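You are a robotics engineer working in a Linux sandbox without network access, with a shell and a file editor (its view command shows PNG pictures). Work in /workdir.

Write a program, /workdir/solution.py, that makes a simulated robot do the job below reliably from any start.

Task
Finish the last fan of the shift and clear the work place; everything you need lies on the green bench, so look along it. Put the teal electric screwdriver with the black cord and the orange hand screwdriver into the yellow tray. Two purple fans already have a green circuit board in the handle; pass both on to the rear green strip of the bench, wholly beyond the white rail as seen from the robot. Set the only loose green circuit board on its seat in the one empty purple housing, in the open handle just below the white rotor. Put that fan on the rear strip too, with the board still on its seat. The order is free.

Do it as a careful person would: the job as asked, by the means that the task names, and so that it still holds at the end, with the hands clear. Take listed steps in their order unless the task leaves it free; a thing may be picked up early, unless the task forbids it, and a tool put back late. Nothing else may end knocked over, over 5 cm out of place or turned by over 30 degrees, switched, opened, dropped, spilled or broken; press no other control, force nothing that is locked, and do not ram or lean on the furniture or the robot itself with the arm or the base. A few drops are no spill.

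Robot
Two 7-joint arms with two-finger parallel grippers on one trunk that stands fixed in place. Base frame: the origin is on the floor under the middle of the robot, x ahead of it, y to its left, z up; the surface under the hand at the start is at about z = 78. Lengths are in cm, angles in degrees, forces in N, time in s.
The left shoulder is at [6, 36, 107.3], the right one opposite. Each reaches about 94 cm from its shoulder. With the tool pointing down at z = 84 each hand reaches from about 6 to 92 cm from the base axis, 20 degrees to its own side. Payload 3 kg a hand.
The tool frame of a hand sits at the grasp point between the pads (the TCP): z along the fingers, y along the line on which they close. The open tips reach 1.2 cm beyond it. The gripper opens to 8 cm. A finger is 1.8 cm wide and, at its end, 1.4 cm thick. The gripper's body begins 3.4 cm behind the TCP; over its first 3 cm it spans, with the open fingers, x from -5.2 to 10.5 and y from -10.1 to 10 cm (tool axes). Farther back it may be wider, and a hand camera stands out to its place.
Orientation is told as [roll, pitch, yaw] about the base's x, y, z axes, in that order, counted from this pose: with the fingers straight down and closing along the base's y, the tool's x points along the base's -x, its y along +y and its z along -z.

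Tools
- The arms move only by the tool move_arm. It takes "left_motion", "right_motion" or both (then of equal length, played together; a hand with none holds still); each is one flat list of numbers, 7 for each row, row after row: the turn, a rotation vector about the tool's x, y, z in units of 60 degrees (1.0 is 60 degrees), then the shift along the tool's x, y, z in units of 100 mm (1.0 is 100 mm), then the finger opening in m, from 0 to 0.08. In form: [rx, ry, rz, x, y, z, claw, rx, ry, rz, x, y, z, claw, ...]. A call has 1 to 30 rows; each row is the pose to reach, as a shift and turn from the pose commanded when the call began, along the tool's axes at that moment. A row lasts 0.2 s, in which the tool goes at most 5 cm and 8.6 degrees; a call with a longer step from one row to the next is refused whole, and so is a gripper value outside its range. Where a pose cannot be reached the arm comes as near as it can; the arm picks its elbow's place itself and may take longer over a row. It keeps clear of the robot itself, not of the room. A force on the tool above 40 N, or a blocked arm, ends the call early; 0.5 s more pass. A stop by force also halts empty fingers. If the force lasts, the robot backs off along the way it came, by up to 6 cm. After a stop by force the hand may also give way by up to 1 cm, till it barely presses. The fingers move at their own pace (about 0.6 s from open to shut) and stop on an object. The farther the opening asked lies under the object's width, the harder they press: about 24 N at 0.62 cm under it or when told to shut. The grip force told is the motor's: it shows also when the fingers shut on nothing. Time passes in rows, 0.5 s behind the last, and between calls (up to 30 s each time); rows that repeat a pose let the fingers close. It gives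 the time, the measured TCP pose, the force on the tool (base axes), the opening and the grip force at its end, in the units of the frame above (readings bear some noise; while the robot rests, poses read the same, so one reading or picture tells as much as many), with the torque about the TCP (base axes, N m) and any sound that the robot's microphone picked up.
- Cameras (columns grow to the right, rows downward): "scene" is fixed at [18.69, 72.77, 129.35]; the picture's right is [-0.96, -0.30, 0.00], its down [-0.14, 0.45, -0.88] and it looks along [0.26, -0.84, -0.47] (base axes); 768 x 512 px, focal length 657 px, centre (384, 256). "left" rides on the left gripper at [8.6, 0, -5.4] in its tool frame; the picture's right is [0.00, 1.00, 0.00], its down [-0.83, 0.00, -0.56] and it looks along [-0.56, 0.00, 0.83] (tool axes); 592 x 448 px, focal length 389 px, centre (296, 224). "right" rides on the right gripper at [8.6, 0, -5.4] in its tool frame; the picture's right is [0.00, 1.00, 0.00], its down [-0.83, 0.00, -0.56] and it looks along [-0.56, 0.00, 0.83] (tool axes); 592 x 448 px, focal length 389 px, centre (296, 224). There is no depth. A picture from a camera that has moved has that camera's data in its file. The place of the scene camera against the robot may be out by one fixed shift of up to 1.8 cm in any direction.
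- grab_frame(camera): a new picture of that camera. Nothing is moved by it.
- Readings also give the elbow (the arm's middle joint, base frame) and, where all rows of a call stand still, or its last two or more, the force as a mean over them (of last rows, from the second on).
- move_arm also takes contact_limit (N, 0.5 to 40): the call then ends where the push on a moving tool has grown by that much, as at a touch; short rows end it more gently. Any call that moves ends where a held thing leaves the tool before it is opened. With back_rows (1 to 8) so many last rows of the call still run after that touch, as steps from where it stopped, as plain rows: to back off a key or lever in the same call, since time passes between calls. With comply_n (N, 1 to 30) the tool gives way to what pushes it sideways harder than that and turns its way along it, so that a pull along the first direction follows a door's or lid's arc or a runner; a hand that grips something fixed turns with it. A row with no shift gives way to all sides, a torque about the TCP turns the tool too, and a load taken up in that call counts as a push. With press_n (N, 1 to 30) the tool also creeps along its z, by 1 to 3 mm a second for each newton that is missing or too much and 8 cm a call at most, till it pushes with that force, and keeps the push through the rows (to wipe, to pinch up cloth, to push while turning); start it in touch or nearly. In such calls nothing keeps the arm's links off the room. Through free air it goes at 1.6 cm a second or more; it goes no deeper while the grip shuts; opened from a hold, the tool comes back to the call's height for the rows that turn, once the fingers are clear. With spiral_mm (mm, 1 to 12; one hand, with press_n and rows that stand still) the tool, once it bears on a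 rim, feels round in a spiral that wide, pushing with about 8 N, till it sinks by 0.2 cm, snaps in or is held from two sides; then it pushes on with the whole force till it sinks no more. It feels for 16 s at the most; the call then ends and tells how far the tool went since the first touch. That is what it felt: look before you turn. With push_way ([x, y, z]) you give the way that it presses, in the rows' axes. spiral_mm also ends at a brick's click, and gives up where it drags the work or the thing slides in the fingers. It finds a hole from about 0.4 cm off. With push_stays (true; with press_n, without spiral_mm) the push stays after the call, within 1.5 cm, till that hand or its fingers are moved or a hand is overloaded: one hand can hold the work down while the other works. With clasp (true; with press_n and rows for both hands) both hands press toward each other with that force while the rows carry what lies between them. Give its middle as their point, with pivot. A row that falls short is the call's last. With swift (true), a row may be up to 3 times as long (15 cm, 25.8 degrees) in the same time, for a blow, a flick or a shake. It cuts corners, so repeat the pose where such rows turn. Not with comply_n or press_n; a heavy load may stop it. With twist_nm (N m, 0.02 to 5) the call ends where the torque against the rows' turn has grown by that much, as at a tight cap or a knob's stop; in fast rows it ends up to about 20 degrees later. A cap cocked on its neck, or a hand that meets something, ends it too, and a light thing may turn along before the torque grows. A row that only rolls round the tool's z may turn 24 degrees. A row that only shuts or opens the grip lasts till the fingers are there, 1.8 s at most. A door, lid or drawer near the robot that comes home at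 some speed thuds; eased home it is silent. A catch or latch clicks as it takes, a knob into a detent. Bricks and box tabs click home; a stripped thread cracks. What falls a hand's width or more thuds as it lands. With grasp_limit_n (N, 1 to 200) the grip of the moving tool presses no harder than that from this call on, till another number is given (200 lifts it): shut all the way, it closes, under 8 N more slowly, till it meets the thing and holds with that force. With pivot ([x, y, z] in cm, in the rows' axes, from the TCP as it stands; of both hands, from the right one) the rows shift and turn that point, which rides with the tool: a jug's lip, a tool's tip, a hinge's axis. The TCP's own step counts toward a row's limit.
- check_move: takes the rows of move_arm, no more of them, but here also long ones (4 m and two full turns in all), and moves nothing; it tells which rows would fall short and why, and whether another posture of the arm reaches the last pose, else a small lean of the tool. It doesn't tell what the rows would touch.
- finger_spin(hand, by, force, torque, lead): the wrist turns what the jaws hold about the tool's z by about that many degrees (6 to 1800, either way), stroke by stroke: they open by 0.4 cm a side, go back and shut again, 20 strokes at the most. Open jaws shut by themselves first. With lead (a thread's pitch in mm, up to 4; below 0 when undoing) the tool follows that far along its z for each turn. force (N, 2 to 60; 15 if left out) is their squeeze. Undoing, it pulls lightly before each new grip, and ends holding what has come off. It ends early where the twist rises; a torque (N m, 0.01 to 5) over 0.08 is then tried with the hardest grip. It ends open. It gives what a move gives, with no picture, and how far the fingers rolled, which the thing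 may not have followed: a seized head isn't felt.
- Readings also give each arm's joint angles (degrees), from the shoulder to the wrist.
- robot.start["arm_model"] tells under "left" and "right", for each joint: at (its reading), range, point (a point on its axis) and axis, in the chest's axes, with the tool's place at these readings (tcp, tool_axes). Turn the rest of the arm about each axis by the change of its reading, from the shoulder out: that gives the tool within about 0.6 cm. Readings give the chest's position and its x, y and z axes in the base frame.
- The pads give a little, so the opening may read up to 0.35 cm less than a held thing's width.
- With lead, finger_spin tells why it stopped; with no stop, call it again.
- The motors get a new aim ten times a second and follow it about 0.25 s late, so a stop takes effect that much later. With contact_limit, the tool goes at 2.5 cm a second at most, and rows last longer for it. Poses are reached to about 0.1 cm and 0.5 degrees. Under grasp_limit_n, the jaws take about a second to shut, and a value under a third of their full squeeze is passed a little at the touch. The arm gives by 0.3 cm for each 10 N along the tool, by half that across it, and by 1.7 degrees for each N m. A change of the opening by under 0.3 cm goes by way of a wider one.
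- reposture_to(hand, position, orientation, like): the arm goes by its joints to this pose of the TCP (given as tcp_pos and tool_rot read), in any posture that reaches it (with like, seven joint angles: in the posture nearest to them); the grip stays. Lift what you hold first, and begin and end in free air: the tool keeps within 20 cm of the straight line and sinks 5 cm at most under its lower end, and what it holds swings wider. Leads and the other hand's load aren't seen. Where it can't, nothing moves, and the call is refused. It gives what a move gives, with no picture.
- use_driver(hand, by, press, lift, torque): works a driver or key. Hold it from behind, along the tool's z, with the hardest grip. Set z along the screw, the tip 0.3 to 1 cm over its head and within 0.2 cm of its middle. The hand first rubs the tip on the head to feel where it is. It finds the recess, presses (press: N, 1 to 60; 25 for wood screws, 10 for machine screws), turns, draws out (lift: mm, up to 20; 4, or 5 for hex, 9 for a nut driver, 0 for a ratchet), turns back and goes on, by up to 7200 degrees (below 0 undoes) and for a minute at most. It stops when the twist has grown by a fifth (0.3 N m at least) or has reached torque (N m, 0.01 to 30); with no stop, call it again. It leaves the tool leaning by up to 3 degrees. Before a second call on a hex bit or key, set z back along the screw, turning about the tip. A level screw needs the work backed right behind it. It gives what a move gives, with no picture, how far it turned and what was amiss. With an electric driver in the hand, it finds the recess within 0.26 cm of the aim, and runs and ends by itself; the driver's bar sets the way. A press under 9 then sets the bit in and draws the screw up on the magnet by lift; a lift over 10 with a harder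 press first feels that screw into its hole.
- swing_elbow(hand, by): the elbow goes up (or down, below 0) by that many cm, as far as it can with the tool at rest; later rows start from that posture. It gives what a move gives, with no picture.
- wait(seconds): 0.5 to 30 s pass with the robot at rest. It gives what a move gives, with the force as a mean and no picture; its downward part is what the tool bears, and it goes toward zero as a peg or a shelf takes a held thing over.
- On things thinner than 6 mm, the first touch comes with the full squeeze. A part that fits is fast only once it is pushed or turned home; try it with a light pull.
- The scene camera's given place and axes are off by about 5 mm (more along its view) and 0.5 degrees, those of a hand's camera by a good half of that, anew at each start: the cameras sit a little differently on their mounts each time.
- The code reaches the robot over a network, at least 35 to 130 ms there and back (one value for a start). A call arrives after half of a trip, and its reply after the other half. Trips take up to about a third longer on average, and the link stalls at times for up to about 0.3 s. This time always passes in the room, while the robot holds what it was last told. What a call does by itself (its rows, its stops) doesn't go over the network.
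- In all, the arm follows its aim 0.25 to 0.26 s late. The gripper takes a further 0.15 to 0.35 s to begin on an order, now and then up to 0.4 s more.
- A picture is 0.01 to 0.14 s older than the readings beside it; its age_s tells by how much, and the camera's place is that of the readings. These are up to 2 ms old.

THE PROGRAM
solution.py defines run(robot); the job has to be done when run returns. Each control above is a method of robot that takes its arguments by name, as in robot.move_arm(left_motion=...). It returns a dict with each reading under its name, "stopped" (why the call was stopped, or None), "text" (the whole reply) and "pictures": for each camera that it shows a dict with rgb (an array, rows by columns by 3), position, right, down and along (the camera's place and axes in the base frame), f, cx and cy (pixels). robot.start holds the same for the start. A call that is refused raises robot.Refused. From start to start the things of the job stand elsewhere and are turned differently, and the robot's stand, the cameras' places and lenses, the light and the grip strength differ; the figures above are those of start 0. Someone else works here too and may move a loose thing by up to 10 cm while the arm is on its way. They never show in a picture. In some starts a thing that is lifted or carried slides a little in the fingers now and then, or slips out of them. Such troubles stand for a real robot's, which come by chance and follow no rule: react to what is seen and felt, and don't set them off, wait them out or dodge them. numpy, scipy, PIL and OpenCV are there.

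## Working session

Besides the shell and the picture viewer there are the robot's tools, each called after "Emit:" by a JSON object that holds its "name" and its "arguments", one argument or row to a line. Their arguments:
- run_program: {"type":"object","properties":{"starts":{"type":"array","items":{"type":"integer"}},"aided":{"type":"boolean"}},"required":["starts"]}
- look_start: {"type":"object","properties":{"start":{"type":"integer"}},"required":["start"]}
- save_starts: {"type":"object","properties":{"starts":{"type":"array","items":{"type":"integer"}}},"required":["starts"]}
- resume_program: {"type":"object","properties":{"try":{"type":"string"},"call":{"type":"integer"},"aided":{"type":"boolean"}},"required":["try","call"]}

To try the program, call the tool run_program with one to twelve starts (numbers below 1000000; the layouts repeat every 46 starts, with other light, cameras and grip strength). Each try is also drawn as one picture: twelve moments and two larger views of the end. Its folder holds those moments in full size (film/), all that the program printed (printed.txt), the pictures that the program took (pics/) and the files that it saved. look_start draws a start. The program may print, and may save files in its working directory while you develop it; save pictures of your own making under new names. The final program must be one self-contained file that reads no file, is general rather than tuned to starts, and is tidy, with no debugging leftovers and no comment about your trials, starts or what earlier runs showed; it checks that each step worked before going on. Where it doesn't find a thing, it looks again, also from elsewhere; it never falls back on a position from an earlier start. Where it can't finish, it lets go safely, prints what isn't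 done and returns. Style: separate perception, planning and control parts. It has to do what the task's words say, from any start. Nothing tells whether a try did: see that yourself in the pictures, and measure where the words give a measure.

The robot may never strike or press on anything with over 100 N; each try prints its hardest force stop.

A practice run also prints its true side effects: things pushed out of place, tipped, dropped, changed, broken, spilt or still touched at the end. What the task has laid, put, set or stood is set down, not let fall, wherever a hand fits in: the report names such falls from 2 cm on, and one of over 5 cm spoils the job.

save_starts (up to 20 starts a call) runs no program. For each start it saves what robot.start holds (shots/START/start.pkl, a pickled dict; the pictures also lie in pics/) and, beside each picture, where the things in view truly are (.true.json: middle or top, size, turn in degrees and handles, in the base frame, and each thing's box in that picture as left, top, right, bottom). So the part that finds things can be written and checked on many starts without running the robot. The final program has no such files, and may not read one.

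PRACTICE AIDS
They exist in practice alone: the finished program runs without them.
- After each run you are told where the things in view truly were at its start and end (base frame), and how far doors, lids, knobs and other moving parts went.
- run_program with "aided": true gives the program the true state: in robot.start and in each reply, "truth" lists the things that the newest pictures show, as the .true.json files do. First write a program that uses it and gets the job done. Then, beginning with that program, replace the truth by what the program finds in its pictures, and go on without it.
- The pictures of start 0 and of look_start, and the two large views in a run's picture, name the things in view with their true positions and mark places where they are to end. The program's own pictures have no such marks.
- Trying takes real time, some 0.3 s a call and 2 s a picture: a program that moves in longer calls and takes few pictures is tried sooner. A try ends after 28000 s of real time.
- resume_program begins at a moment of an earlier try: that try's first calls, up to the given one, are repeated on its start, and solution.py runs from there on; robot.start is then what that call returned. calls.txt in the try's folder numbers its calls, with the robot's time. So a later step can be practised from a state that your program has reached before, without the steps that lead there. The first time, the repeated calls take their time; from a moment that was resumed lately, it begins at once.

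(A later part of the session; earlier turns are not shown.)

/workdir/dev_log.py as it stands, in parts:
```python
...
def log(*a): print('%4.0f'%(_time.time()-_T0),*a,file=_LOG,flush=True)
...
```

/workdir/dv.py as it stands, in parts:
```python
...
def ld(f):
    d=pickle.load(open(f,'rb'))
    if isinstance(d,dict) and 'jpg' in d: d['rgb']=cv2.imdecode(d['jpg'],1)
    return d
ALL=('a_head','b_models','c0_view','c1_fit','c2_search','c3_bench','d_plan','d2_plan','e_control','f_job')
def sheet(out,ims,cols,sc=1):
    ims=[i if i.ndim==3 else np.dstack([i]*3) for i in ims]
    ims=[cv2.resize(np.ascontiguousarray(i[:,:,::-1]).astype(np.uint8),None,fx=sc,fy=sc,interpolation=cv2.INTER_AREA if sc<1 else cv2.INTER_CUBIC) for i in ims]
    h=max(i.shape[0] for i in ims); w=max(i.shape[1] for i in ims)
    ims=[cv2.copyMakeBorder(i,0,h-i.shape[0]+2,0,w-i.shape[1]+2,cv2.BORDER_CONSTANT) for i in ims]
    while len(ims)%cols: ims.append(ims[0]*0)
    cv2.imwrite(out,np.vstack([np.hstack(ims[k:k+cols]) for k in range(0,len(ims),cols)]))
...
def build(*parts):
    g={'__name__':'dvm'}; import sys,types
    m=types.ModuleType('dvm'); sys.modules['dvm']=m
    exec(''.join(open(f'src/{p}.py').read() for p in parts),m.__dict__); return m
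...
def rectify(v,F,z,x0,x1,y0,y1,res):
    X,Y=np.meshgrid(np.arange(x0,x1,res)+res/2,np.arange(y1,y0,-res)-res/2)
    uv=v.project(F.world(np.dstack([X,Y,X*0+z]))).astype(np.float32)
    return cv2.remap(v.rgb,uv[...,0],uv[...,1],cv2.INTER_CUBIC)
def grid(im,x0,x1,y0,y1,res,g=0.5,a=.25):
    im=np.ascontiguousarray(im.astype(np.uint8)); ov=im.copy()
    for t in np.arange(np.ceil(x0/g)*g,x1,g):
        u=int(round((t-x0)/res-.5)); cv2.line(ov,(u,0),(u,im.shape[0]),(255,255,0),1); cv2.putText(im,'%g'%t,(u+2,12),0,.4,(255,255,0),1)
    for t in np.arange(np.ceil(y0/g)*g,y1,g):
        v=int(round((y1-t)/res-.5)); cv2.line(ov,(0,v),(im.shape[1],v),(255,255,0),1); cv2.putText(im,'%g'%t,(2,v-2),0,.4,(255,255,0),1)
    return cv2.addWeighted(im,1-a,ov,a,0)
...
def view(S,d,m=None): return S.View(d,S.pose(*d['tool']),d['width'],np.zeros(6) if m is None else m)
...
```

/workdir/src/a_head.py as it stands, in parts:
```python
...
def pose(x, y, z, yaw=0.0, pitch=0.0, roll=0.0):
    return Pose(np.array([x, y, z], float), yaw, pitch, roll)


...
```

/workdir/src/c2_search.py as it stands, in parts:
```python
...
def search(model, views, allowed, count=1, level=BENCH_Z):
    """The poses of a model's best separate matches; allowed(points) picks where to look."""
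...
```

View /workdir/v/a.png

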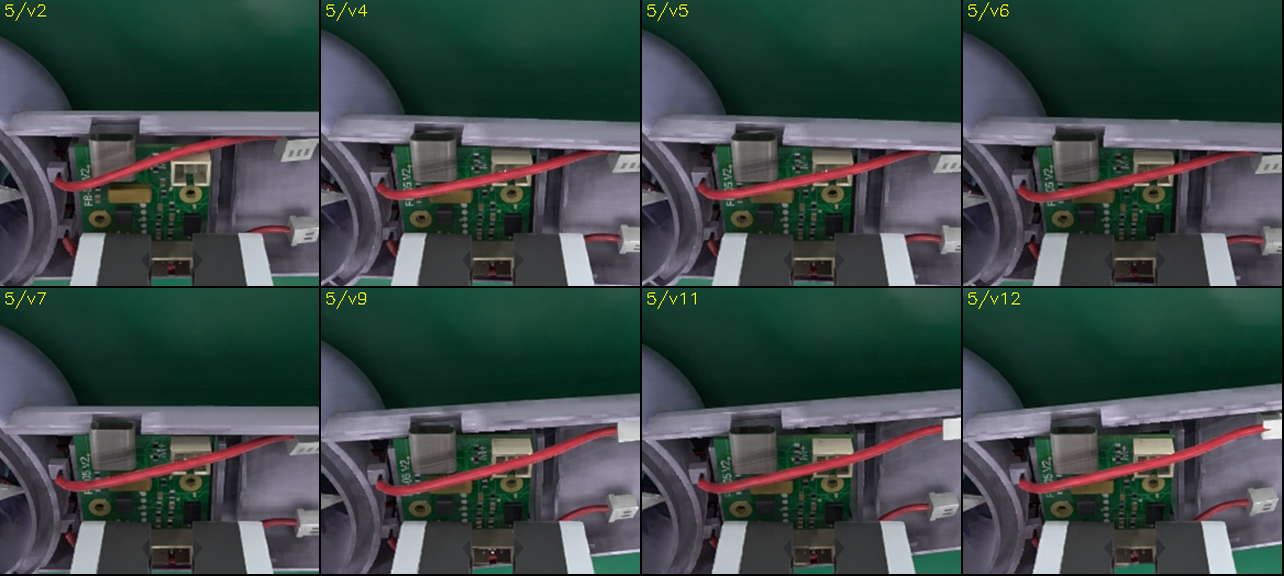

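```bash
cd /workdir && cat > t43.py <<'E'
from dv import *
S=build(*ALL); ims=[]
m=ld('runs/029_start4/v24.pkl')['mount']
l=[x for x in open('runs/029_start4/log.txt') if 'mount_from_fan' in x][0]; print(l)
n=int(re.search(r'\[v(\d+)',l)[1]); p=[float(x) for x in re.split('[ |]',l.split('fit')[-1][5:].strip(')\n'))]
F=S.pose(*p); vs=[view(S,ld(f'runs/029_start4/v{k}.pkl'),m) for k in range(n,n+4)]
a=(-2.4,2.4,-2.8,1.4,0.015)
for z in (2.8,3.06):
    for v in vs:
        im=rectify(v,F,z,*a).astype(float); im=np.clip((im-im.mean())*1.8+130,0,255); ims.append(grid(im,*a,g=0.5,a=.15))
sheet('v/a.png',ims,4)
E
python t43.py
```

```text
 247    mount_from_fan [v16 v17 v18 ..4] (43.63 14.57 78.00|-68.6 0.0 0.0) => fit0.98(43.63 14.57 78.00|-68.6 0.0 0.0)
```

View /workdir/v/a.png

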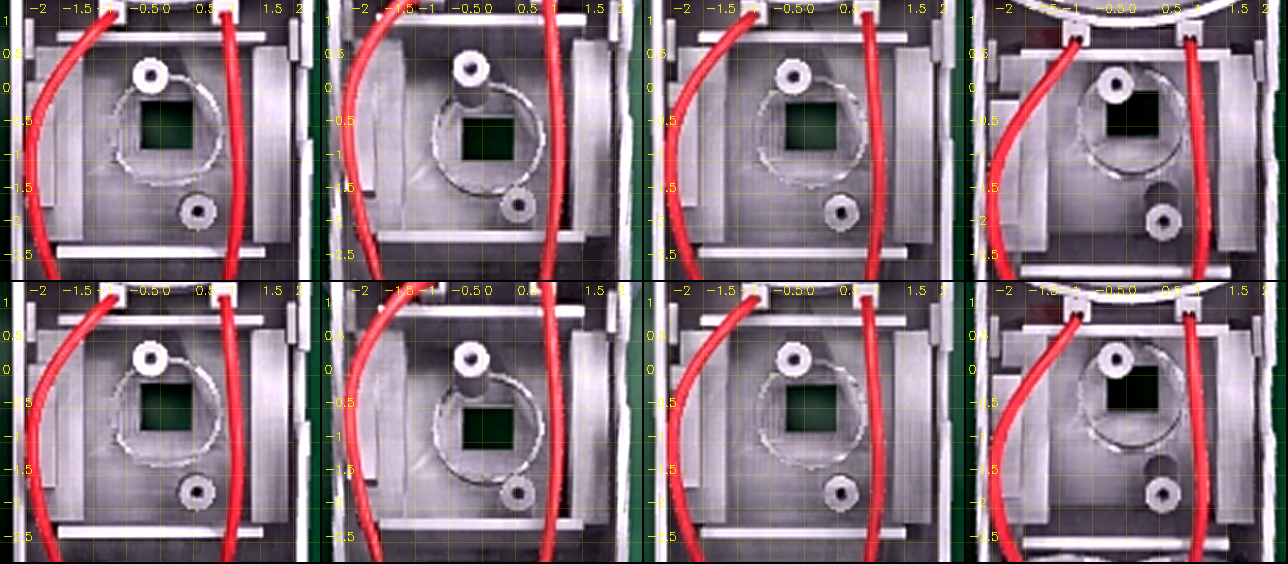

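```bash
cd /workdir && ls && wc -l src/* && cat mk.sh ed.py && cat src/a_head.py src/b_models.py
```

```text
body.py
cal.pkl
cal0r.npy
cal2.pkl
cal3.pkl
crop.py
dev_collect.py
dev_exp1.py
dev_lib.py
dev_log.py
dev_seat.py
dev_way.py
dev_x.py
dv.py
ed.py
geo.py
k1.py
leads.pkl
lg.sh
lib0.py
mk.sh
mont.py
o1.txt
o2.txt
pics
runs
sg.py
sh.py
shots
solution.py
src
src_old
src_v23
src_v25
start0
summ.py
t1.py
t10.py
t11.py
t12.py
t13.py
t14.py
t15.py
t16.py
t17.py
t18.py
t19.py
t2.py
t20.py
t21.py
t22.py
t23.py
t24.py
t25.py
t26.py
t27.py
t28.py
t29.py
t3.py
t30.py
t31.py
t32.py
t33.py
t34.py
t35.py
t36.py
t37.py
t38.py
t39.py
t4.py
t40.py
t41.py
t42.py
t43.py
t5.py
t6.py
t7.py
t8.py
t9.py
v
  107 src/a_head.py
  322 src/b_models.py
   93 src/c0_view.py
   90 src/c1_fit.py
   64 src/c2_search.py
  197 src/c3_bench.py
  167 src/d2_plan.py
  104 src/d_plan.py
  156 src/e_control.py
  353 src/f_job.py
 1653 total
#!/bin/bash
cat src/a_head.py src/b_models.py src/c0_view.py src/c1_fit.py src/c2_search.py src/c3_bench.py src/d_plan.py src/d2_plan.py src/e_control.py src/f_job.py "$@" > solution.py
python -c "import ast;ast.parse(open('solution.py').read())"
def sub(f,a,b,n=1):
    f='/workdir/src/'+f+'.py'
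    s=open(f).read(); assert s.count(a)>=1,(f,a); open(f,'w').write(s.replace(a,b) if n==0 else s.replace(a,b,n))
def between(f,a,b,new):
    f='/workdir/src/'+f+'.py'
    s=open(f).read(); i=s.index(a); j=s.index(b,i) if b else len(s); open(f,'w').write(s[:i]+new+s[j:])
"""Finish the last fan and clear the bench.

Lengths are in cm and angles in degrees, in the robot's base frame unless a name says otherwise.
The parts: geometry, models of the things, perception, planning, control, and the job itself.
"""
from contextlib import contextmanager, suppress
from dataclasses import dataclass, replace
from functools import cached_property
from itertools import product

import cv2
import numpy as np
from scipy import ndimage
from scipy.optimize import least_squares
from scipy.spatial.transform import Rotation

# ----------------------------------------------------------------------------------------------
# Geometry
# ----------------------------------------------------------------------------------------------

BENCH_Z = 78.0
TRAVEL_Z = BENCH_Z + 12.0
UP = np.array([0.0, 0.0, 1.0])
TOOL_DOWN = np.diag([-1.0, 1.0, -1.0])
CAMERA_OFFSET = np.array([8.6, 0.0, -5.4])
CAMERA_AXIS = np.array([-0.5624, 0.0, 0.8269])
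CAMERA_LEAN = 34.22
TIP_LENGTH = 1.2
WIDE_OPEN = 8.0
RELEASE = 0.9


def wrap(angle):
    return (angle + 180.0) % 360.0 - 180.0


@dataclass(frozen=True)
class Pose:
    """A frame: its origin, and its turn as yaw about z after pitch about y after roll about x."""
    pos: np.ndarray
    yaw: float = 0.0
    pitch: float = 0.0
    roll: float = 0.0

    @staticmethod
    def of(pos, rot):
        angles = np.arctan2([rot[1, 0], -rot[2, 0], rot[2, 1]], [rot[0, 0], np.hypot(rot[0, 0], rot[1, 0]), rot[2, 2]])
        return Pose(np.array(pos, float), *np.degrees(angles))

    @cached_property
    def rot(self):
        angles = np.radians([self.yaw, self.pitch, self.roll])
        (cy, cp, cr), (sy, sp, sr) = np.cos(angles), np.sin(angles)
        return np.array([[cy * cp, cy * sp * sr - sy * cr, cy * sp * cr + sy * sr],
                         [sy * cp, sy * sp * sr + cy * cr, sy * sp * cr - cy * sr],
                         [-sp, cp * sr, cp * cr]])

    @property
    def values(self):
        return np.r_[self.pos, self.yaw, self.pitch, self.roll]

    @property
    def tool_axes(self):
        return self.rot @ TOOL_DOWN

    @property
    def tilt(self):
        return float(np.degrees(np.arccos(np.clip(self.rot[2, 2], -1.0, 1.0))))

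    def world(self, points):
        return np.asarray(points, float) @ self.rot.T + self.pos

    def local(self, points):
        return (np.asarray(points, float) - self.pos) @ self.rot

    def __matmul__(self, other):
        return Pose.of(self.world(other.pos), self.rot @ other.rot)

    def inverse(self):
        return Pose.of(self.local(np.zeros(3)), self.rot.T)

    def shifted(self, shift):
        return replace(self, pos=self.pos + shift)

    def raised(self, height):
        return self.shifted(UP * height)

    def at_height(self, z):
        return self.raised(z - self.pos[2])


def pose(x, y, z, yaw=0.0, pitch=0.0, roll=0.0):
    return Pose(np.array([x, y, z], float), yaw, pitch, roll)


def turn_between(first, second):
    return float(np.degrees(Rotation.from_matrix(first.rot.T @ second.rot).magnitude()))


def distance(first, second):
    return float(np.linalg.norm(first.pos - second.pos))


def gaps(points, discs):
    """For each point and each disc (x, y, radius, ...), the level distance to the disc's rim."""
    return np.linalg.norm(points[..., None, :2] - discs[:, :2], axis=-1) - discs[:, 2]


# ----------------------------------------------------------------------------------------------
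# Models of the things, each in its own frame
# ----------------------------------------------------------------------------------------------

@dataclass(frozen=True)
class Patch:
    """Level points that should answer to a colour layer."""
    layer: str
    points: np.ndarray
    weight: float


@dataclass(frozen=True)
class Edge:
    """Points of an outline; the colour layer rises along their normals."""
    layer: str
    points: np.ndarray
    normals: np.ndarray


def spread(low, high, spacing):
    count = max(1, round(abs(high - low) / spacing))
    return low + (high - low) * (np.arange(count) + 0.5) / count


def area(layer, xs, ys, z, spacing, weight=1.0):
    x, y = np.meshgrid(spread(*xs, spacing), spread(*ys, spacing))
    return Patch(layer, np.c_[x.ravel(), y.ravel(), np.full(x.size, z)], weight)


def circle_points(centre, radius, z, count, arc=(0.0, 360.0)):
    angles = np.radians(spread(*arc, (arc[1] - arc[0]) / count))
    return np.c_[centre[0] + radius * np.cos(angles), centre[1] + radius * np.sin(angles), np.full(count, z)]


def hoop(layer, centre, radius, z, count, weight=1.0, arc=(0.0, 360.0)):
    return Patch(layer, circle_points(centre, radius, z, count, arc), weight)


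def line(layer, start, end, z, spacing=0.2):
    """A straight edge whose left side answers more strongly."""
    start, run = np.array(start, float), np.subtract(end, start)
    length = np.linalg.norm(run)
    points = start + np.outer(spread(0.0, 1.0, spacing / length), run)
    normal = np.array([-run[1], run[0], 0.0]) / length
    return [Edge(layer, np.c_[points, np.full(len(points), z)], np.tile(normal, (len(points), 1)))]


def box(layer, xs, ys, z, inside=1, sides="SENW", spacing=0.15):
    """The edges of a rectangle that answers more (inside=1) or less (-1) than what is around it."""
    (x0, x1), (y0, y1) = xs, ys
    runs = {"S": ((x0, y0), (x1, y0)), "E": ((x1, y0), (x1, y1)), "N": ((x1, y1), (x0, y1)), "W": ((x0, y1), (x0, y0))}
    return [edge for side in sides for edge in line(layer, *runs[side][::inside], z, spacing)]


def ring(layer, centre, radius, z, inside=1, count=12, arc=(0.0, 360.0)):
    points = circle_points(centre, radius, z, count, arc)
    return [Edge(layer, points, inside * (np.array([*centre, z]) - points) / radius)]


@dataclass(frozen=True, eq=False)
class Grip:
    """The hand's pose in a thing's frame, its opening beforehand, the width it meets and how hard it presses."""
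    pose: Pose
    opening: float
    width: float
    force: float = 200.0

    @cached_property
    def snug(self):
        """The same grip for tight places."""
        return replace(self, opening=min(self.opening, self.width + RELEASE))


def either_way(place, *details):
    """A grip, and the same one with the camera on the other side."""
    return [Grip(place @ pose(0, 0, 0, turn), *details) for turn in (180.0, 0.0)]


@dataclass(frozen=True, eq=False)
class Model:
    name: str
    patches: list
    edges: list
    anchor: Patch  # one telling point, from which a search starts
    grain: float  # how coarsely it may be searched for
    outline: list  # discs (x, y, radius, top) that cover it
    span: float = 36.0  # the camera's distance for a close look
    pass_mark: float = 0.72  # the least agreement of a match
    grips: tuple = ()
    levels: tuple = (0.0,)  # the heights over the bench of what it may lie on
    rest: Pose = pose(0, 0, 0)  # how it lies on a level surface
    carry_height: float = 2.2  # how far over the bare bench it is carried

    @cached_property
    def underside(self):
        """Points (x, y, z, radius) under it: the middle of each disc of its outline, and that disc's rim."""
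        bottom = -self.rest.pos[2]
        rims = np.vstack([circle_points(disc[:2], disc[2], bottom, 8) for disc in self.outline])
        return np.vstack([[(x, y, bottom, radius) for x, y, radius, _ in self.outline], np.pad(rims, ((0, 0), (0, 1)))])


# The rail's frame has y along it and x away from the robot.
RAIL_HALF_WIDTH, RAIL_TOP = 2.0, 0.8
RAIL = Model(
    "white rail",
    patches=[area("pale", (-1.6, 1.6), (-45.0, 45.0), RAIL_TOP, 1.6, 2.0),
             *(area("bench", xs, (-45.0, 45.0), RAIL_TOP, 1.6) for xs in ((-3.4, -2.6), (2.4, 3.2)))],
    edges=box("ungreen", (-RAIL_HALF_WIDTH, RAIL_HALF_WIDTH), (-45.0, 45.0), RAIL_TOP, sides="EW", spacing=1.5),
    anchor=hoop("pale", (0.0, 0.0), 0.0, RAIL_TOP, 1),
    grain=0.5,
    outline=[],
)

# The hand's frame is that of its Pose: x away from the camera, y across the fingers, z up from the grasp point.
NEAR_FACE = pose(0, 0, 0, pitch=-90.0)


def finger_blocks(gap):
    """The corners of each finger's pad and of its shank."""
    shapes = ([(-1.15, 0.0), (-1.15, 1.5), (0.8, 0.0), (0.8, 1.6)], [(0.7, 0.8), (0.7, 1.9), (3.4, 0.8), (3.4, 4.6)])
    return [np.array([(x, side * (gap / 2 + y), z) for z, y in shape for x in (-width, width)])
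            for side in (-1, 1) for shape, width in zip(shapes, (0.95, 1.2))]


def hand_underside(gap):
    """Points (x, y, z, radius) on the underside of the fingers, the gripper's body and its camera."""
    fingers = [(x, side * (gap / 2 + y), z, 0.0) for side in (-1, 1) for x in (-0.9, 0.9)
               for y, z in ((0.0, -TIP_LENGTH), (1.5, -TIP_LENGTH), (1.9, 0.7), (2.8, 1.6), (3.7, 2.5))]
    body = [(x, y, 3.4, 0.0) for x in np.linspace(-5.2, 5.2, 5) for y in np.linspace(-10.1, 10.1, 9)]
    return np.array(fingers + body + [(x, y, 3.4, 0.0) for x in (-10.5, -8.0) for y in (-3.0, 0.0, 3.0)])


def finger_edges(gap):
    """In the frame NEAR_FACE: each finger's tip and back against the bench, and the seam between it and its pad."""
    edges = []
    for side in (-1, 1):
        tip = [(-0.99, side * (gap / 2 + y)) for y in (0.8, 0.2)][::side]
        seam = [(z, side * (gap / 2 + 0.97)) for z in (-0.6, 0.45)][::side]
        back = [(z, side * (gap / 2 + 1.48)) for z in (0.45, -0.6)][::side]
        edges += line("ungreen", *tip, 0.78, 0.04) + line("light", *seam, 0.9, 0.08) + line("ungreen", *back, 0.9, 0.1)
    return edges


# A fan lies open side up on its head. x runs across the handle, y towards the head, z up from the foot.
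HEAD = (0.0, 4.8)
POSTS = ((-0.139, 0.249), (0.562, -1.767))
BOSSES = ((2.815, 3.284), (-2.783, 3.237))


def wall_edge(side, inset, z, inside, low, high):
    """An edge along the top of a handle wall; the handle narrows towards its end."""
    return line("light", *[(side * (2.155 - inset + 0.0095 * y), y) for y in (low, high)][::side * inside], z, 0.3)


FAN_ENDS = [
    *(edge for boss in BOSSES for edge in ring("light", boss, 0.184, 3.605) + ring("light", boss, 0.077, 3.605, -1)),
    *ring("light", HEAD, 3.54, 3.56, 1, 14, (245, 300)), *ring("light", HEAD, 3.4, 3.58, -1, 20, (245, 345)),
    *ring("light", HEAD, 3.005, 3.6, 1, 20, (250, 345)),
    *(edge for xs in ((1.25, 1.9), (-1.9, -1.25)) for edge in box("light", xs, (-8.235, -8.093), 3.56, sides="SN")),
    *box("light", (-0.95, 0.95), (-8.532, -8.424), 3.46, sides="SN"),
]
FAN_SHELL = [
    *FAN_ENDS,
    *(edge for side, high in ((1, -0.8), (-1, 1.6))
      for edge in wall_edge(side, 0.0, 3.61, 1, -7.9, high) + wall_edge(side, 0.177, 3.7, -1, -7.9, high)),
    *box("light", (-1.0, 0.9), (-2.4, -2.245), 3.36, sides="SN"), *box("light", (-0.9, 0.8), (0.727, 0.88), 3.36, sides="SN"),
]
# What the hand's camera sees of a fan while the hand holds a board over the seat.
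FAN_ASLANT = FAN_ENDS + wall_edge(1, 0.177, 3.7, -1, -7.9, -2.8) + wall_edge(-1, 0.09, 3.7, 1, -7.9, -3.5)
EMPTY_SEAT = [
    *(edge for post in POSTS for edge in ring("light", post, 0.262, 3.065) + ring("light", post, 0.11, 3.065, -1)),
    *box("light", (-0.28, 0.5), (-0.845, -0.125), 2.39, -1),
]
FAN = Model(
    "fan",
    patches=[
        hoop("white", HEAD, 1.0, 5.0, 8, 2.0),
        hoop("pale", HEAD, 3.2, 3.8, 16),
        area("pale", (-1.5, 1.5), (-7.8, -2.8), 3.2, 1.0, 1.5),
        area("pale", (-2.0, -1.9), (-8.0, 1.5), 3.6, 0.9), area("pale", (1.9, 2.0), (-8.0, 1.5), 3.6, 0.9),
        area("bench", (-2.8, -2.6), (-8.0, -0.5), 3.0, 0.8), area("bench", (2.6, 2.8), (-8.0, -0.5), 3.0, 0.8),
        area("bench", (-2.0, 2.0), (-9.1, -8.9), 3.0, 0.8),
        hoop("bench", HEAD, 4.4, 3.0, 10, 0.5, arc=(20, 160)),
    ],
    edges=FAN_SHELL,
    anchor=hoop("white", HEAD, 0.0, 5.0, 1),
    grain=0.8,
    outline=[(*HEAD, 3.9, 5.0), *((x, y, 1.4, 4.2) for x in (-1.0, 1.0) for y in (-7.4, -5.6, -3.8, -2.0, -0.2))],
    span=18.0,
    grips=(*either_way(pose(0.0, -4.6, 3.0, 90.0), 6.2, 4.2),),
    levels=(0.0, RAIL_TOP),
)

# The board's frame is in the middle of its plate's upper face, with x towards the USB socket.
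RINGS = ((-0.31, 1.006), (0.395, -1.004))
CHIPS = (((-1.36, -0.76), (0.44, 0.92)), ((-0.25, 0.055), (0.3, 0.585)), ((-0.66, -0.175), (-1.205, -0.905)))
SOCKETS = (((-1.584, -0.955), (-1.1, -0.1)), ((0.98, 1.585), (-1.355, -0.552)))
USB, COIL = ((0.97, 1.96), (0.19, 1.01)), ((0.28, 0.713), (-0.17, 0.785))
# Held by its narrow white socket, the board leaves its rim free to go into the housing.
SOCKET_GRIPS = either_way(pose(-1.1, -0.6, 0.28, pitch=-6.0) @ pose(0, 0, TIP_LENGTH), 1.5, 0.9, 8.0)
BOARD = Model(
    "circuit board",
    patches=[
        *(hoop("warm", centre, 0.18, 0.0, 6, 0.5) for centre in RINGS),
        *(area("warm", *socket, 0.5, 0.25, 0.7) for socket in SOCKETS),
        area("warm", (0.4, 0.6), (-0.1, 0.7), 0.15, 0.15),
        area("pale", (1.15, 1.85), (0.3, 0.9), 0.27, 0.25),
        *(area("dim", *chip, 0.1, 0.2, 0.4) for chip in CHIPS),
        area("cool", (-0.8, 0.1), (-0.75, 0.7), 0.0, 0.3, 0.7), area("cool", (0.9, 1.5), (-0.35, 0.0), 0.0, 0.2, 0.3),
        area("busy", (-1.4, 1.4), (-1.2, 1.2), 0.0, 0.5, 0.7),
        hoop("bare", (0.15, 0.0), 2.9, -0.2, 20, 2.0),
    ],
    edges=[
        *(edge for centre in RINGS for edge in ring("light", centre, 0.24, 0.0) + ring("light", centre, 0.11, 0.0, -1)),
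        *box("ungreen", *CHIPS[0], 0.05, sides="EW"), *box("ungreen", *CHIPS[1], 0.14), *box("ungreen", *CHIPS[2], 0.09),
        *(edge for socket in SOCKETS for edge in box("light", *socket, 0.525)),
        *box("ungreen", *USB, 0.27),
        *box("warmth", *COIL, 0.15),
    ],
    anchor=hoop("trim", (0.5, 0.3), 0.0, 0.15, 1),
    grain=0.25,
    outline=[(0.15, 0.0, 2.2, 1.0)],
    span=16.0,
    grips=(*SOCKET_GRIPS, *either_way(pose(0, 0, 0, pitch=-12.0) @ pose(0.17, 0.45, 0.9, 90.0), 4.8, 3.5, 8.0)),
    levels=(0.0, RAIL_TOP),
    rest=pose(0, 0, 0.44, pitch=12.0),
    carry_height=1.2,
)
# What the hand's own camera sees of a held board, looking over the USB socket at a slant.
HELD_BOARD = [edge for layer, xs, ys, z, inside, sides in (
    ("ungreen", (1.05, 1.9), (0.156, 1.065), 0.15, 1, "SN"), ("ungreen", (0.89, 1.9), (0.3, 0.9), 0.27, 1, "W"),
    ("ungreen", (1.0, 1.535), (-1.3, -0.6), 0.0, 1, "E"), ("ungreen", (1.05, 1.55), (-1.355, -0.575), 0.525, 1, "SN"),
    ("light", (0.966, 1.55), (-1.3, -0.6), 0.525, 1, "W"), ("warmth", (0.196, 0.68), (-0.158, 0.785), 0.15, 1, "SNW"),
    ("ungreen", (-0.25, 0.055), (0.29, 0.614), 0.14, 1, "SN"), ("ungreen", (-0.66, -0.175), (-1.24, -0.887), 0.09, 1, "SN"),
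    ("light", (-1.51, -0.991), (-0.95, -0.25), 0.525, 1, "E"), ("light", (-1.511, -1.071), (-0.95, -0.25), 0.525, -1, "EW"),
) for edge in box(layer, xs, ys, z, inside, sides, 0.08)] + ring("warmth", RINGS[0], 0.256, 0.0, 1, 20)
BEHIND_SOCKET = np.linspace((0.0, -0.95, 0.525), (1.4, -0.95, 0.525), 30)
SEAT = pose(0.169, -0.76, 3.165)

# Both screwdrivers have x towards the tip and z up from what they lie on.
ELECTRIC = Model(
    "electric screwdriver",
    patches=[
        area("teal", (2.2, 8.0), (-1.9, 0.9), 3.0, 0.9, 2.0), area("teal", (-6.0, -1.0), (1.3, 2.1), 3.0, 0.8),
        area("teal", (-6.0, -1.0), (-2.2, -1.6), 2.8, 0.8, 0.5), area("teal", (-6.8, -5.8), (-1.2, 0.8), 2.8, 0.7, 0.5),
        area("white", (-4.0, -1.2), (-0.1, 0.8), 3.8, 0.7), area("dark", (9.6, 11.0), (-1.4, 0.5), 2.8, 0.7),
        area("ground", (-6.0, 11.0), (-3.9, -3.7), 1.5, 1.0, 0.7), area("ground", (7.0, 15.0), (2.0, 2.2), 1.5, 1.0, 0.5),
    ],
    edges=[
        *line("teal", (1.0, -2.33), (6.0, -2.25), 1.9, 0.3), *line("teal", (7.5, 1.35), (1.5, 1.5), 1.9, 0.3),
        *line("teal", (-2.0, 2.57), (-4.8, 2.55), 1.9, 0.3), *line("teal", (-5.0, -2.55), (-3.2, -2.6), 1.9, 0.3),
        *line("teal", (8.85, -1.7), (8.85, -0.9), 2.6), *line("teal", (8.85, 0.0), (8.85, 0.8), 2.6),
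        *line("teal", (-7.25, 0.2), (-7.25, -1.1), 2.3),
        *box("teal", (-4.2, -0.92), (-1.0, 0.95), 3.8, -1, spacing=0.3),
    ],
    anchor=hoop("teal", (5.0, -0.45), 0.0, 3.0, 1),
    grain=1.0,
    outline=[(-12.0, -0.4, 0.8, 2.5), (-10.8, 2.0, 0.8, 3.2), (-9.3, 0.7, 1.8, 2.8), (-7.0, 0.3, 2.2, 3.6),
             (7.0, -0.45, 2.0, 3.7), (10.0, -0.45, 1.7, 3.4),
             *((x, 0.0, radius, top) for x in (-4.0, -1.5, 1.0, 4.0) for radius, top in ((3.0, 2.9), (2.1, 3.8))),
             (13.0, -0.45, 1.1, 2.5), (15.0, -0.45, 0.9, 2.2), (16.4, -0.45, 0.6, 2.2)],
    span=26.0,
    pass_mark=0.62,
    grips=(*either_way(pose(-0.75, 0.0, 1.9), 7.0, 5.05),),
)
MANUAL = Model(
    "hand screwdriver",
    patches=[
        area("orange", (-10.4, -9.2), (-1.2, 1.2), 2.2, 0.5), area("orange", (-2.3, -0.3), (-1.0, 1.0), 2.2, 0.5, 2.0),
        area("drab", (-8.6, -3.0), (-1.1, 1.1), 2.4, 0.7, 2.0), area("drab", (1.0, 8.0), (-0.1, 0.1), 1.4, 0.7, 0.5),
        area("ground", (-10.0, 8.0), (2.2, 2.4), 1.5, 1.2, 0.5), area("ground", (-10.0, 8.0), (-2.4, -2.2), 1.5, 1.2, 0.5),
    ],
    edges=[
        *box("orange", (-2.5, -0.05), (-0.7, 0.7), 2.3, sides="W"), *line("orange", (-0.05, 0.4), (-0.05, 0.9), 1.6),
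        *line("orange", (-0.05, -0.9), (-0.05, -0.4), 1.6), *line("orange", (-10.65, 0.5), (-10.65, -0.5), 1.6),
        *box("orange", (-2.3, -0.5), (-1.3, 1.3), 1.5, sides="SN"),
        *box("ungreen", (-9.5, -5.0), (-1.62, 1.62), 1.55, sides="SN", spacing=0.3),
        *box("ungreen", (0.8, 8.2), (-0.28, 0.24), 1.4, sides="SN", spacing=0.5),
    ],
    anchor=hoop("orange", (-1.3, 0.0), 0.0, 2.2, 1),
    grain=0.7,
    outline=[*((x, 0.0, radius, top) for x in (-9.0, -7.0, -5.0, -3.0, -1.2) for radius, top in ((1.8, 2.4), (1.2, 3.2))),
             *((x, 0.0, 0.9, 1.8) for x in np.linspace(1.0, 9.0, 6))],
    span=24.0,
    grips=(*either_way(pose(-4.3, 0.0, 1.9), 5.2, 3.1),),
)

# The tray and the box of screws have y along their length.
TRAY_FLOOR, TRAY_INSIDE = 0.3, np.array([10.0, 15.0])
TRAY = Model(
    "yellow tray",
    patches=[
        *(area("yellow", (x - 0.2, x + 0.2), (-14.0, 14.0), 4.0, 2.0) for x in (-10.2, 10.2)),
        *(area("yellow", (-9.0, 9.0), (y - 0.2, y + 0.2), 4.0, 2.0) for y in (-15.2, 15.2)),
        *(area("unyellow", (x - 0.2, x + 0.2), (-14.0, 14.0), 4.0, 2.0, 0.5) for x in (-12.0, 12.0)),
        *(area("unyellow", (-9.0, 9.0), (y - 0.2, y + 0.2), 4.0, 2.0, 0.5) for y in (-17.0, 17.0)),
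    ],
    edges=[*box("yellow", (-11.0, 11.0), (-13.0, 13.0), 3.9, sides="EW", spacing=1.0),
           *box("yellow", (-8.0, 8.0), (-16.0, 16.0), 3.9, sides="SN", spacing=1.0)],
    anchor=hoop("yellow", (0.0, 0.0), 0.0, TRAY_FLOOR, 1),
    grain=2.0,
    outline=[*((x, y, 0.7, 4.0) for x in (-10.5, 10.5) for y in np.linspace(-15.5, 15.5, 32)),
             *((x, y, 0.7, 4.0) for x in np.linspace(-9.5, 9.5, 20) for y in (-15.5, 15.5))],
)
# Slantwise and side by side, the screwdrivers lie flat in the tray, with room around them for the fingers.
TRAY_LAYOUT = {MANUAL: [pose(5.2, 2.7, TRAY_FLOOR, -74.6)],
               ELECTRIC: [pose(-1.1, -2.1, TRAY_FLOOR, 116.0), pose(-2.2, 2.1, TRAY_FLOOR, -64.5)]}
SCREW_BOX = Model(
    "box of screws",
    patches=[
        area("drab", (-4.2, 4.2), (-7.0, 7.0), 2.8, 1.2, 3.0), area("busy", (-3.5, 3.5), (-6.5, 6.5), 2.5, 1.5),
        *(area("bench", (x - 0.2, x + 0.2), (-7.0, 7.0), 2.0, 1.2, 0.5) for x in (-5.4, 5.4)),
        *(area("bench", (-4.0, 4.0), (y - 0.2, y + 0.2), 2.0, 1.2, 0.5) for y in (-8.2, 8.2)),
    ],
    edges=[],
    anchor=hoop("drab", (0.0, 0.0), 0.0, 2.8, 1),
    grain=1.5,
    outline=[(x, y, 1.7, 3.0) for x in np.linspace(-3.1, 3.1, 4) for y in np.linspace(-6.0, 6.0, 7)],
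)
```

```bash
cd /workdir && cat src/c0_view.py src/c1_fit.py src/c2_search.py
```

```text
# ----------------------------------------------------------------------------------------------
# Perception
# ----------------------------------------------------------------------------------------------

def ramp(values, low, high):
    return np.clip((values - low) / (high - low), 0.0, 1.0)


def colour_layers(rgb):
    """For each name, how well each pixel answers to it, mostly from 0 to 1."""
    red, green, blue = cv2.split(rgb.astype(np.float32))
    light = (red + green + blue) / 3.0
    level = light + 15.0
    greenness = np.minimum(green - red, green - blue) / level
    warmth = (red - blue) / level
    mean = cv2.GaussianBlur(light, (0, 0), 1.5)
    busy = ramp(np.sqrt(cv2.GaussianBlur((light - mean) ** 2, (0, 0), 1.5)) / (mean + 15.0), 0.03, 0.12)
    bench = ramp(greenness, 0.02, 0.08)
    neutral = (1.0 - bench) * ramp(np.abs(warmth), 0.45, 0.25)
    warm = ramp(warmth, 0.0, 0.12) * ramp(greenness, 0.2, 0.1)
    yellow = ramp(warmth, 0.25, 0.6) * ramp(green / (red + 1.0), 0.72, 0.82)
    return {
        "light": light / 255.0,
        "warmth": warmth,
        "ungreen": -np.clip(greenness, -0.1, 0.25) * 3.0,
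        "bench": bench,
        "ground": np.maximum(bench, yellow),
        "bare": bench * (1.0 - busy),
        "busy": busy,
        "dark": ramp(light, 85.0, 55.0) * ramp(greenness, 0.3, 0.15),
        "pale": neutral * ramp(light, 40.0, 75.0),
        "white": neutral * ramp(light, 110.0, 160.0),
        "drab": neutral * ramp(light, 200.0, 150.0),
        "dim": ramp(light / (cv2.GaussianBlur(light, (0, 0), 8.0) + 1.0), 1.0, 0.85),
        "warm": warm,
        "trim": warm * busy,
        "cool": 1.0 - warm,
        "yellow": yellow,
        "unyellow": 1.0 - yellow,
        "orange": ramp(warmth, 0.25, 0.5) * ramp(green / (red + 1.0), 0.82, 0.72),
        "red": ramp((red - green) / level, 0.4, 0.7),
        "teal": ramp(-warmth, 0.3, 0.55) * ramp((blue - green) / level, 0.0, 0.1),
    }


class View:
    """One picture of a hand's camera. mount is that camera's correction: a shift, then a turn."""

    def __init__(self, picture, tool, gap, mount):
        self.rgb = np.asarray(picture["rgb"])
        self.tool, self.gap, self.mount = tool, gap, mount
        self.told_position = tool.pos + tool.tool_axes @ CAMERA_OFFSET
        self.told_axes = Rotation.from_matrix(np.array([picture[k] for k in ("right", "down", "along")]).T).as_matrix()
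        self.focal = float(picture["f"])
        self.centre = np.array([picture["cx"], picture["cy"]], float) - 0.5
        self.layers = colour_layers(self.rgb)
        self.clear = self.mask(finger_blocks(gap))

    def mask(self, blocks):
        """The pixels that none of these blocks, given by their corners in the hand's frame, hides."""
        clear = np.ones(self.rgb.shape[:2], np.uint8)
        for corners in blocks:
            cv2.fillConvexPoly(clear, cv2.convexHull(self.project(self.tool.world(corners)).round().astype(np.int32)), 0)
        clear[:2], clear[-2:], clear[:, :2], clear[:, -2:] = 0, 0, 0, 0
        return clear.astype(bool)

    def camera(self, mount=None):
        mount = self.mount if mount is None else mount
        return (self.told_position + self.told_axes @ mount[:3],
                self.told_axes @ Rotation.from_rotvec(mount[3:], degrees=True).as_matrix())

    def project(self, points, mount=None):
        position, axes = self.camera(mount)
        seen = (points - position) @ axes
        return self.centre + self.focal * seen[..., :2] / np.maximum(seen[..., 2:], 0.5)

    def onto_level(self, pixels, z):
        position, axes = self.camera()
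        rays = np.c_[(pixels - self.centre) / self.focal, np.ones(len(pixels))] @ axes.T
        return position + rays * ((z - position[2]) / np.minimum(rays[:, 2], -0.05))[:, None]

    def indices(self, pixels):
        height, width = self.clear.shape
        return (np.clip(pixels[..., 1] + 0.5, 0, height - 1).astype(np.intp),
                np.clip(pixels[..., 0] + 0.5, 0, width - 1).astype(np.intp))

    def shows(self, points):
        return self.clear[self.indices(self.project(points))]

    def sample(self, layer, pixels):
        return ndimage.map_coordinates(self.layers[layer], [pixels[..., 1], pixels[..., 0]], order=1, mode="nearest")


@dataclass(frozen=True)
class Fit:
    """A thing's pose, and the share of its outline that the pictures bore out."""
    pose: Pose
    support: float


def find_edge(view, edge, place, reach):
    """Look along an edge's normals for its true place in a picture, up to reach cm either way."""
    pixels = view.project(place.world(edge.points))
    across = (view.project(place.world(edge.points + 0.01 * edge.normals)) - pixels) / 0.01
    along = view.project(place.world(edge.points + 0.01 * np.cross(UP, edge.normals))) - pixels
    normals = along[:, ::-1] * [1.0, -1.0] / np.linalg.norm(along, axis=1, keepdims=True)
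    scale = np.sum(normals * across, axis=1)
    normals *= np.sign(scale)[:, None]
    span = max(2.0, reach * float(np.median(np.abs(scale))))
    offsets = np.arange(-np.ceil(span) - 1.5, np.ceil(span) + 1.6, 0.5)
    probes = pixels[:, None] + offsets[:, None] * normals[:, None]
    profile = sum(view.sample(edge.layer, probes + side * normals[:, None, ::-1] * [1.0, -1.0]) for side in (-1, 0, 1)) / 3
    slope = ndimage.gaussian_filter1d(profile, 1.4, order=1, mode="nearest") * 2.0
    left, middle, right = slope[:, 1:-3], slope[:, 2:-2], slope[:, 3:-1]
    merit = middle * ((middle >= left) & (middle > right)) * np.exp(-0.5 * (offsets[2:-2] / span) ** 2)
    best = np.arange(len(pixels)), merit.argmax(axis=1)
    left, middle, right = left[best], middle[best], right[best]
    found = offsets[2:-2][best[1]] + 0.25 * (right - left) / np.maximum(2 * middle - left - right, 1e-6)
    seen = view.clear[view.indices(probes)].all(axis=1)
    weights = ramp(merit[best], 0.008, 0.04) * seen
    return pixels + normals * (found * (weights > 0))[:, None], normals, weights, seen


def gauss_newton_step(misses, values, weights, tolerance, expected, leeway):
    """One step of a fit that discounts misses beyond the tolerance and leans towards expected values."""
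    now = misses(values)
    jacobian = np.array([misses(values + 1e-3 * nudge) - now for nudge in np.diag(leeway)]).T / 1e-3
    weighted = jacobian.T * (weights / (1.0 + (now / tolerance) ** 2))
    step = np.linalg.solve(weighted @ jacobian + np.eye(len(values)), weighted @ now + (values - expected) / leeway)
    return values - step * leeway


FLAT = np.array([1.0, 1.0, 0.0, 1.0, 0.0, 0.0])
LEVEL = np.array([1.0, 1.0, 1.0, 1.0, 0.0, 0.0])
FREE = np.ones(6)
MOUNT_LEEWAY = np.array([0.3, 0.3, 0.3, 0.15, 0.15, 0.15])


def fit_outline(edges, views, place, freedom=FLAT, reaches=(0.25, 0.12, 0.07, 0.05), calibrate=False):
    """Bring a pose to where the edges meet the pictures; with calibrate, the camera's mount too."""
    points = np.vstack([edge.points for edge in edges])
    state = np.r_[place.values, views[0].mount]
    free = np.flatnonzero(np.r_[freedom, np.full(6, calibrate)])
    start, leeway = state.copy(), np.array([2.0, 2.0, 1.0, 20.0, 10.0, 10.0, *MOUNT_LEEWAY])
    start[6:] *= not calibrate

    def misses(values, matches):
        state[free] = values
        world = pose(*state[:6]).world(points)
        return np.array([np.sum((view.project(world, state[6:] if calibrate else None) - pixels) * normals, axis=1)
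                         for view, (pixels, normals, _, _) in zip(views, matches)])

    for reach in reaches:
        found = [[find_edge(view, edge, pose(*state[:6]), reach) for edge in edges] for view in views]
        matches = [[np.concatenate(part) for part in zip(*in_view)] for in_view in found]
        weights = np.array([match[2] for match in matches])
        for _ in range(3):
            state[free] = gauss_newton_step(lambda values: misses(values, matches).ravel(), state[free], weights.ravel(),
                                            max(0.5, 6.0 * reach), start[free], leeway[free])
        if calibrate:
            views[0].mount[:] = state[6:]
    borne_out = (np.abs(misses(state[free], matches)) < 1.2) & (weights > 0.2)
    seen = np.array([match[3] for match in matches])
    return Fit(pose(*state[:6]), float(borne_out.sum() / max(seen.sum(), 0.4 * seen.size)))


def snap_outline(edges, views, place, radius, freedom=FLAT, turns=(0.0,), tries=3):
    """The best fit within a radius of a pose, from the few shifts at which the edges show most contrast."""
    steps = np.arange(-radius, radius + 0.01, 0.08)
    shifts = np.stack([*np.meshgrid(steps, steps), np.zeros((len(steps),) * 2)], axis=-1)
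    contrast = np.zeros((len(turns), *shifts.shape[:2]))
    for turn, scores in zip(turns, contrast):
        turned = replace(place, yaw=place.yaw + turn)
        for view in views:
            for edge in edges:
                inner, outer = (view.sample(edge.layer, view.project(turned.world(edge.points + side * edge.normals) + shifts[:, :, None]))
                                for side in (0.05, -0.05))
                scores += np.clip(inner - outer, -0.15, 0.15).sum(axis=-1)
    peaks = np.argwhere(contrast == ndimage.maximum_filter(contrast, (3, 5, 5)))
    peaks = peaks[np.argsort(-contrast[tuple(peaks.T)])[:tries]]
    starts = [replace(place, yaw=place.yaw + turns[k]).shifted(shifts[row, column]) for k, row, column in peaks]
    return max((fit_outline(edges, views, start, freedom) for start in starts), key=lambda fit: fit.support)


def agreement(model, views, places):
    """How well the pictures agree, from 0 to 1, with a model at each (x, y, z, yaw, pitch, roll)."""
    points = np.vstack([patch.points for patch in model.patches])
    turns = Rotation.from_euler("ZYX", places[:, 3:], degrees=True).as_matrix()
    world = points @ turns.transpose(0, 2, 1) + places[:, None, :3]
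    ends = np.cumsum([len(patch.points) for patch in model.patches])
    total, seen = np.full(world.shape[:2], 0.004, np.float32), np.full(world.shape[:2], 0.01, np.float32)
    for view in views:
        near = np.flatnonzero(view.shows(world[:, ::12]).any(axis=1))
        rows, columns = view.indices(view.project(world[near]))
        clear = view.clear[rows, columns]
        values = [view.layers[patch.layer][rows[:, end - len(patch.points):end], columns[:, end - len(patch.points):end]]
                  for patch, end in zip(model.patches, ends)]
        total[near] += np.hstack(values) * clear
        seen[near] += clear
    weights = np.concatenate([np.full(len(patch.points), patch.weight / len(patch.points)) for patch in model.patches])
    return (total / seen) @ weights / weights.sum()


def seeds(model, views, level, allowed):
    """Places of the model at rest on a level that put its anchor on a pixel of its colour."""
    anchor = model.rest.world(model.anchor.points[0])
    spots = []
    for view in views:
        rows, columns = np.nonzero((view.layers[model.anchor.layer] > 0.6) & view.clear)
        spots.append(view.onto_level(np.c_[columns, rows], level + anchor[2])[:, :2])
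    spots = np.unique(np.round(np.vstack(spots) / model.grain), axis=0) * model.grain
    spots = spots[allowed(spots)] if len(spots) else spots
    turned = [pose(0, 0, level, yaw) @ pose(*-anchor[:2], 0.0) @ model.rest for yaw in range(0, 360, 12)]
    return np.vstack([np.pad(spots, ((0, 0), (0, 4))) + place.values for place in turned])


def climb(model, views, place, freedom=FLAT):
    """The best agreement near a place, and where it is."""
    moves = np.array(list(product(*[(0.0, -1.0, 1.0) if free else (0.0,) for free in freedom])))
    for size in (0.5,) * int(freedom.sum()) + (0.25, 0.25, 0.25, 0.12, 0.12):
        places = place + moves * size * np.repeat([model.grain, 10.0], 3)
        scores = agreement(model, views, places)
        place = places[scores.argmax()]
    return float(scores.max()), pose(*place)


def search(model, views, allowed, count=1, level=BENCH_Z):
    """The poses of a model's best separate matches; allowed(points) picks where to look."""
    places = seeds(model, views, level, allowed)
    if not len(places):
        return []
    scores = np.concatenate([agreement(model, views, part) for part in np.array_split(places, len(places) // 3000 + 1)])
    found = []
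    for _ in range(count + 4):
        if scores.max() <= 0.0:
            break
        place = places[scores.argmax()]
        found.append(climb(model, views, place))
        scores[(np.linalg.norm(places[:, :2] - place[:2], axis=1) < 4.0 * model.grain)
               & (np.abs(wrap(places[:, 3] - place[3])) < 40.0)] = 0.0
    matches = []
    for score, place in sorted(found, key=lambda match: -match[0]):
        anchor = place.world(model.anchor.points)
        if score > model.pass_mark and all(np.linalg.norm(anchor - other.world(model.anchor.points)) > 5.0 for other in matches):
            matches.append(place)
    return matches[:count]
```

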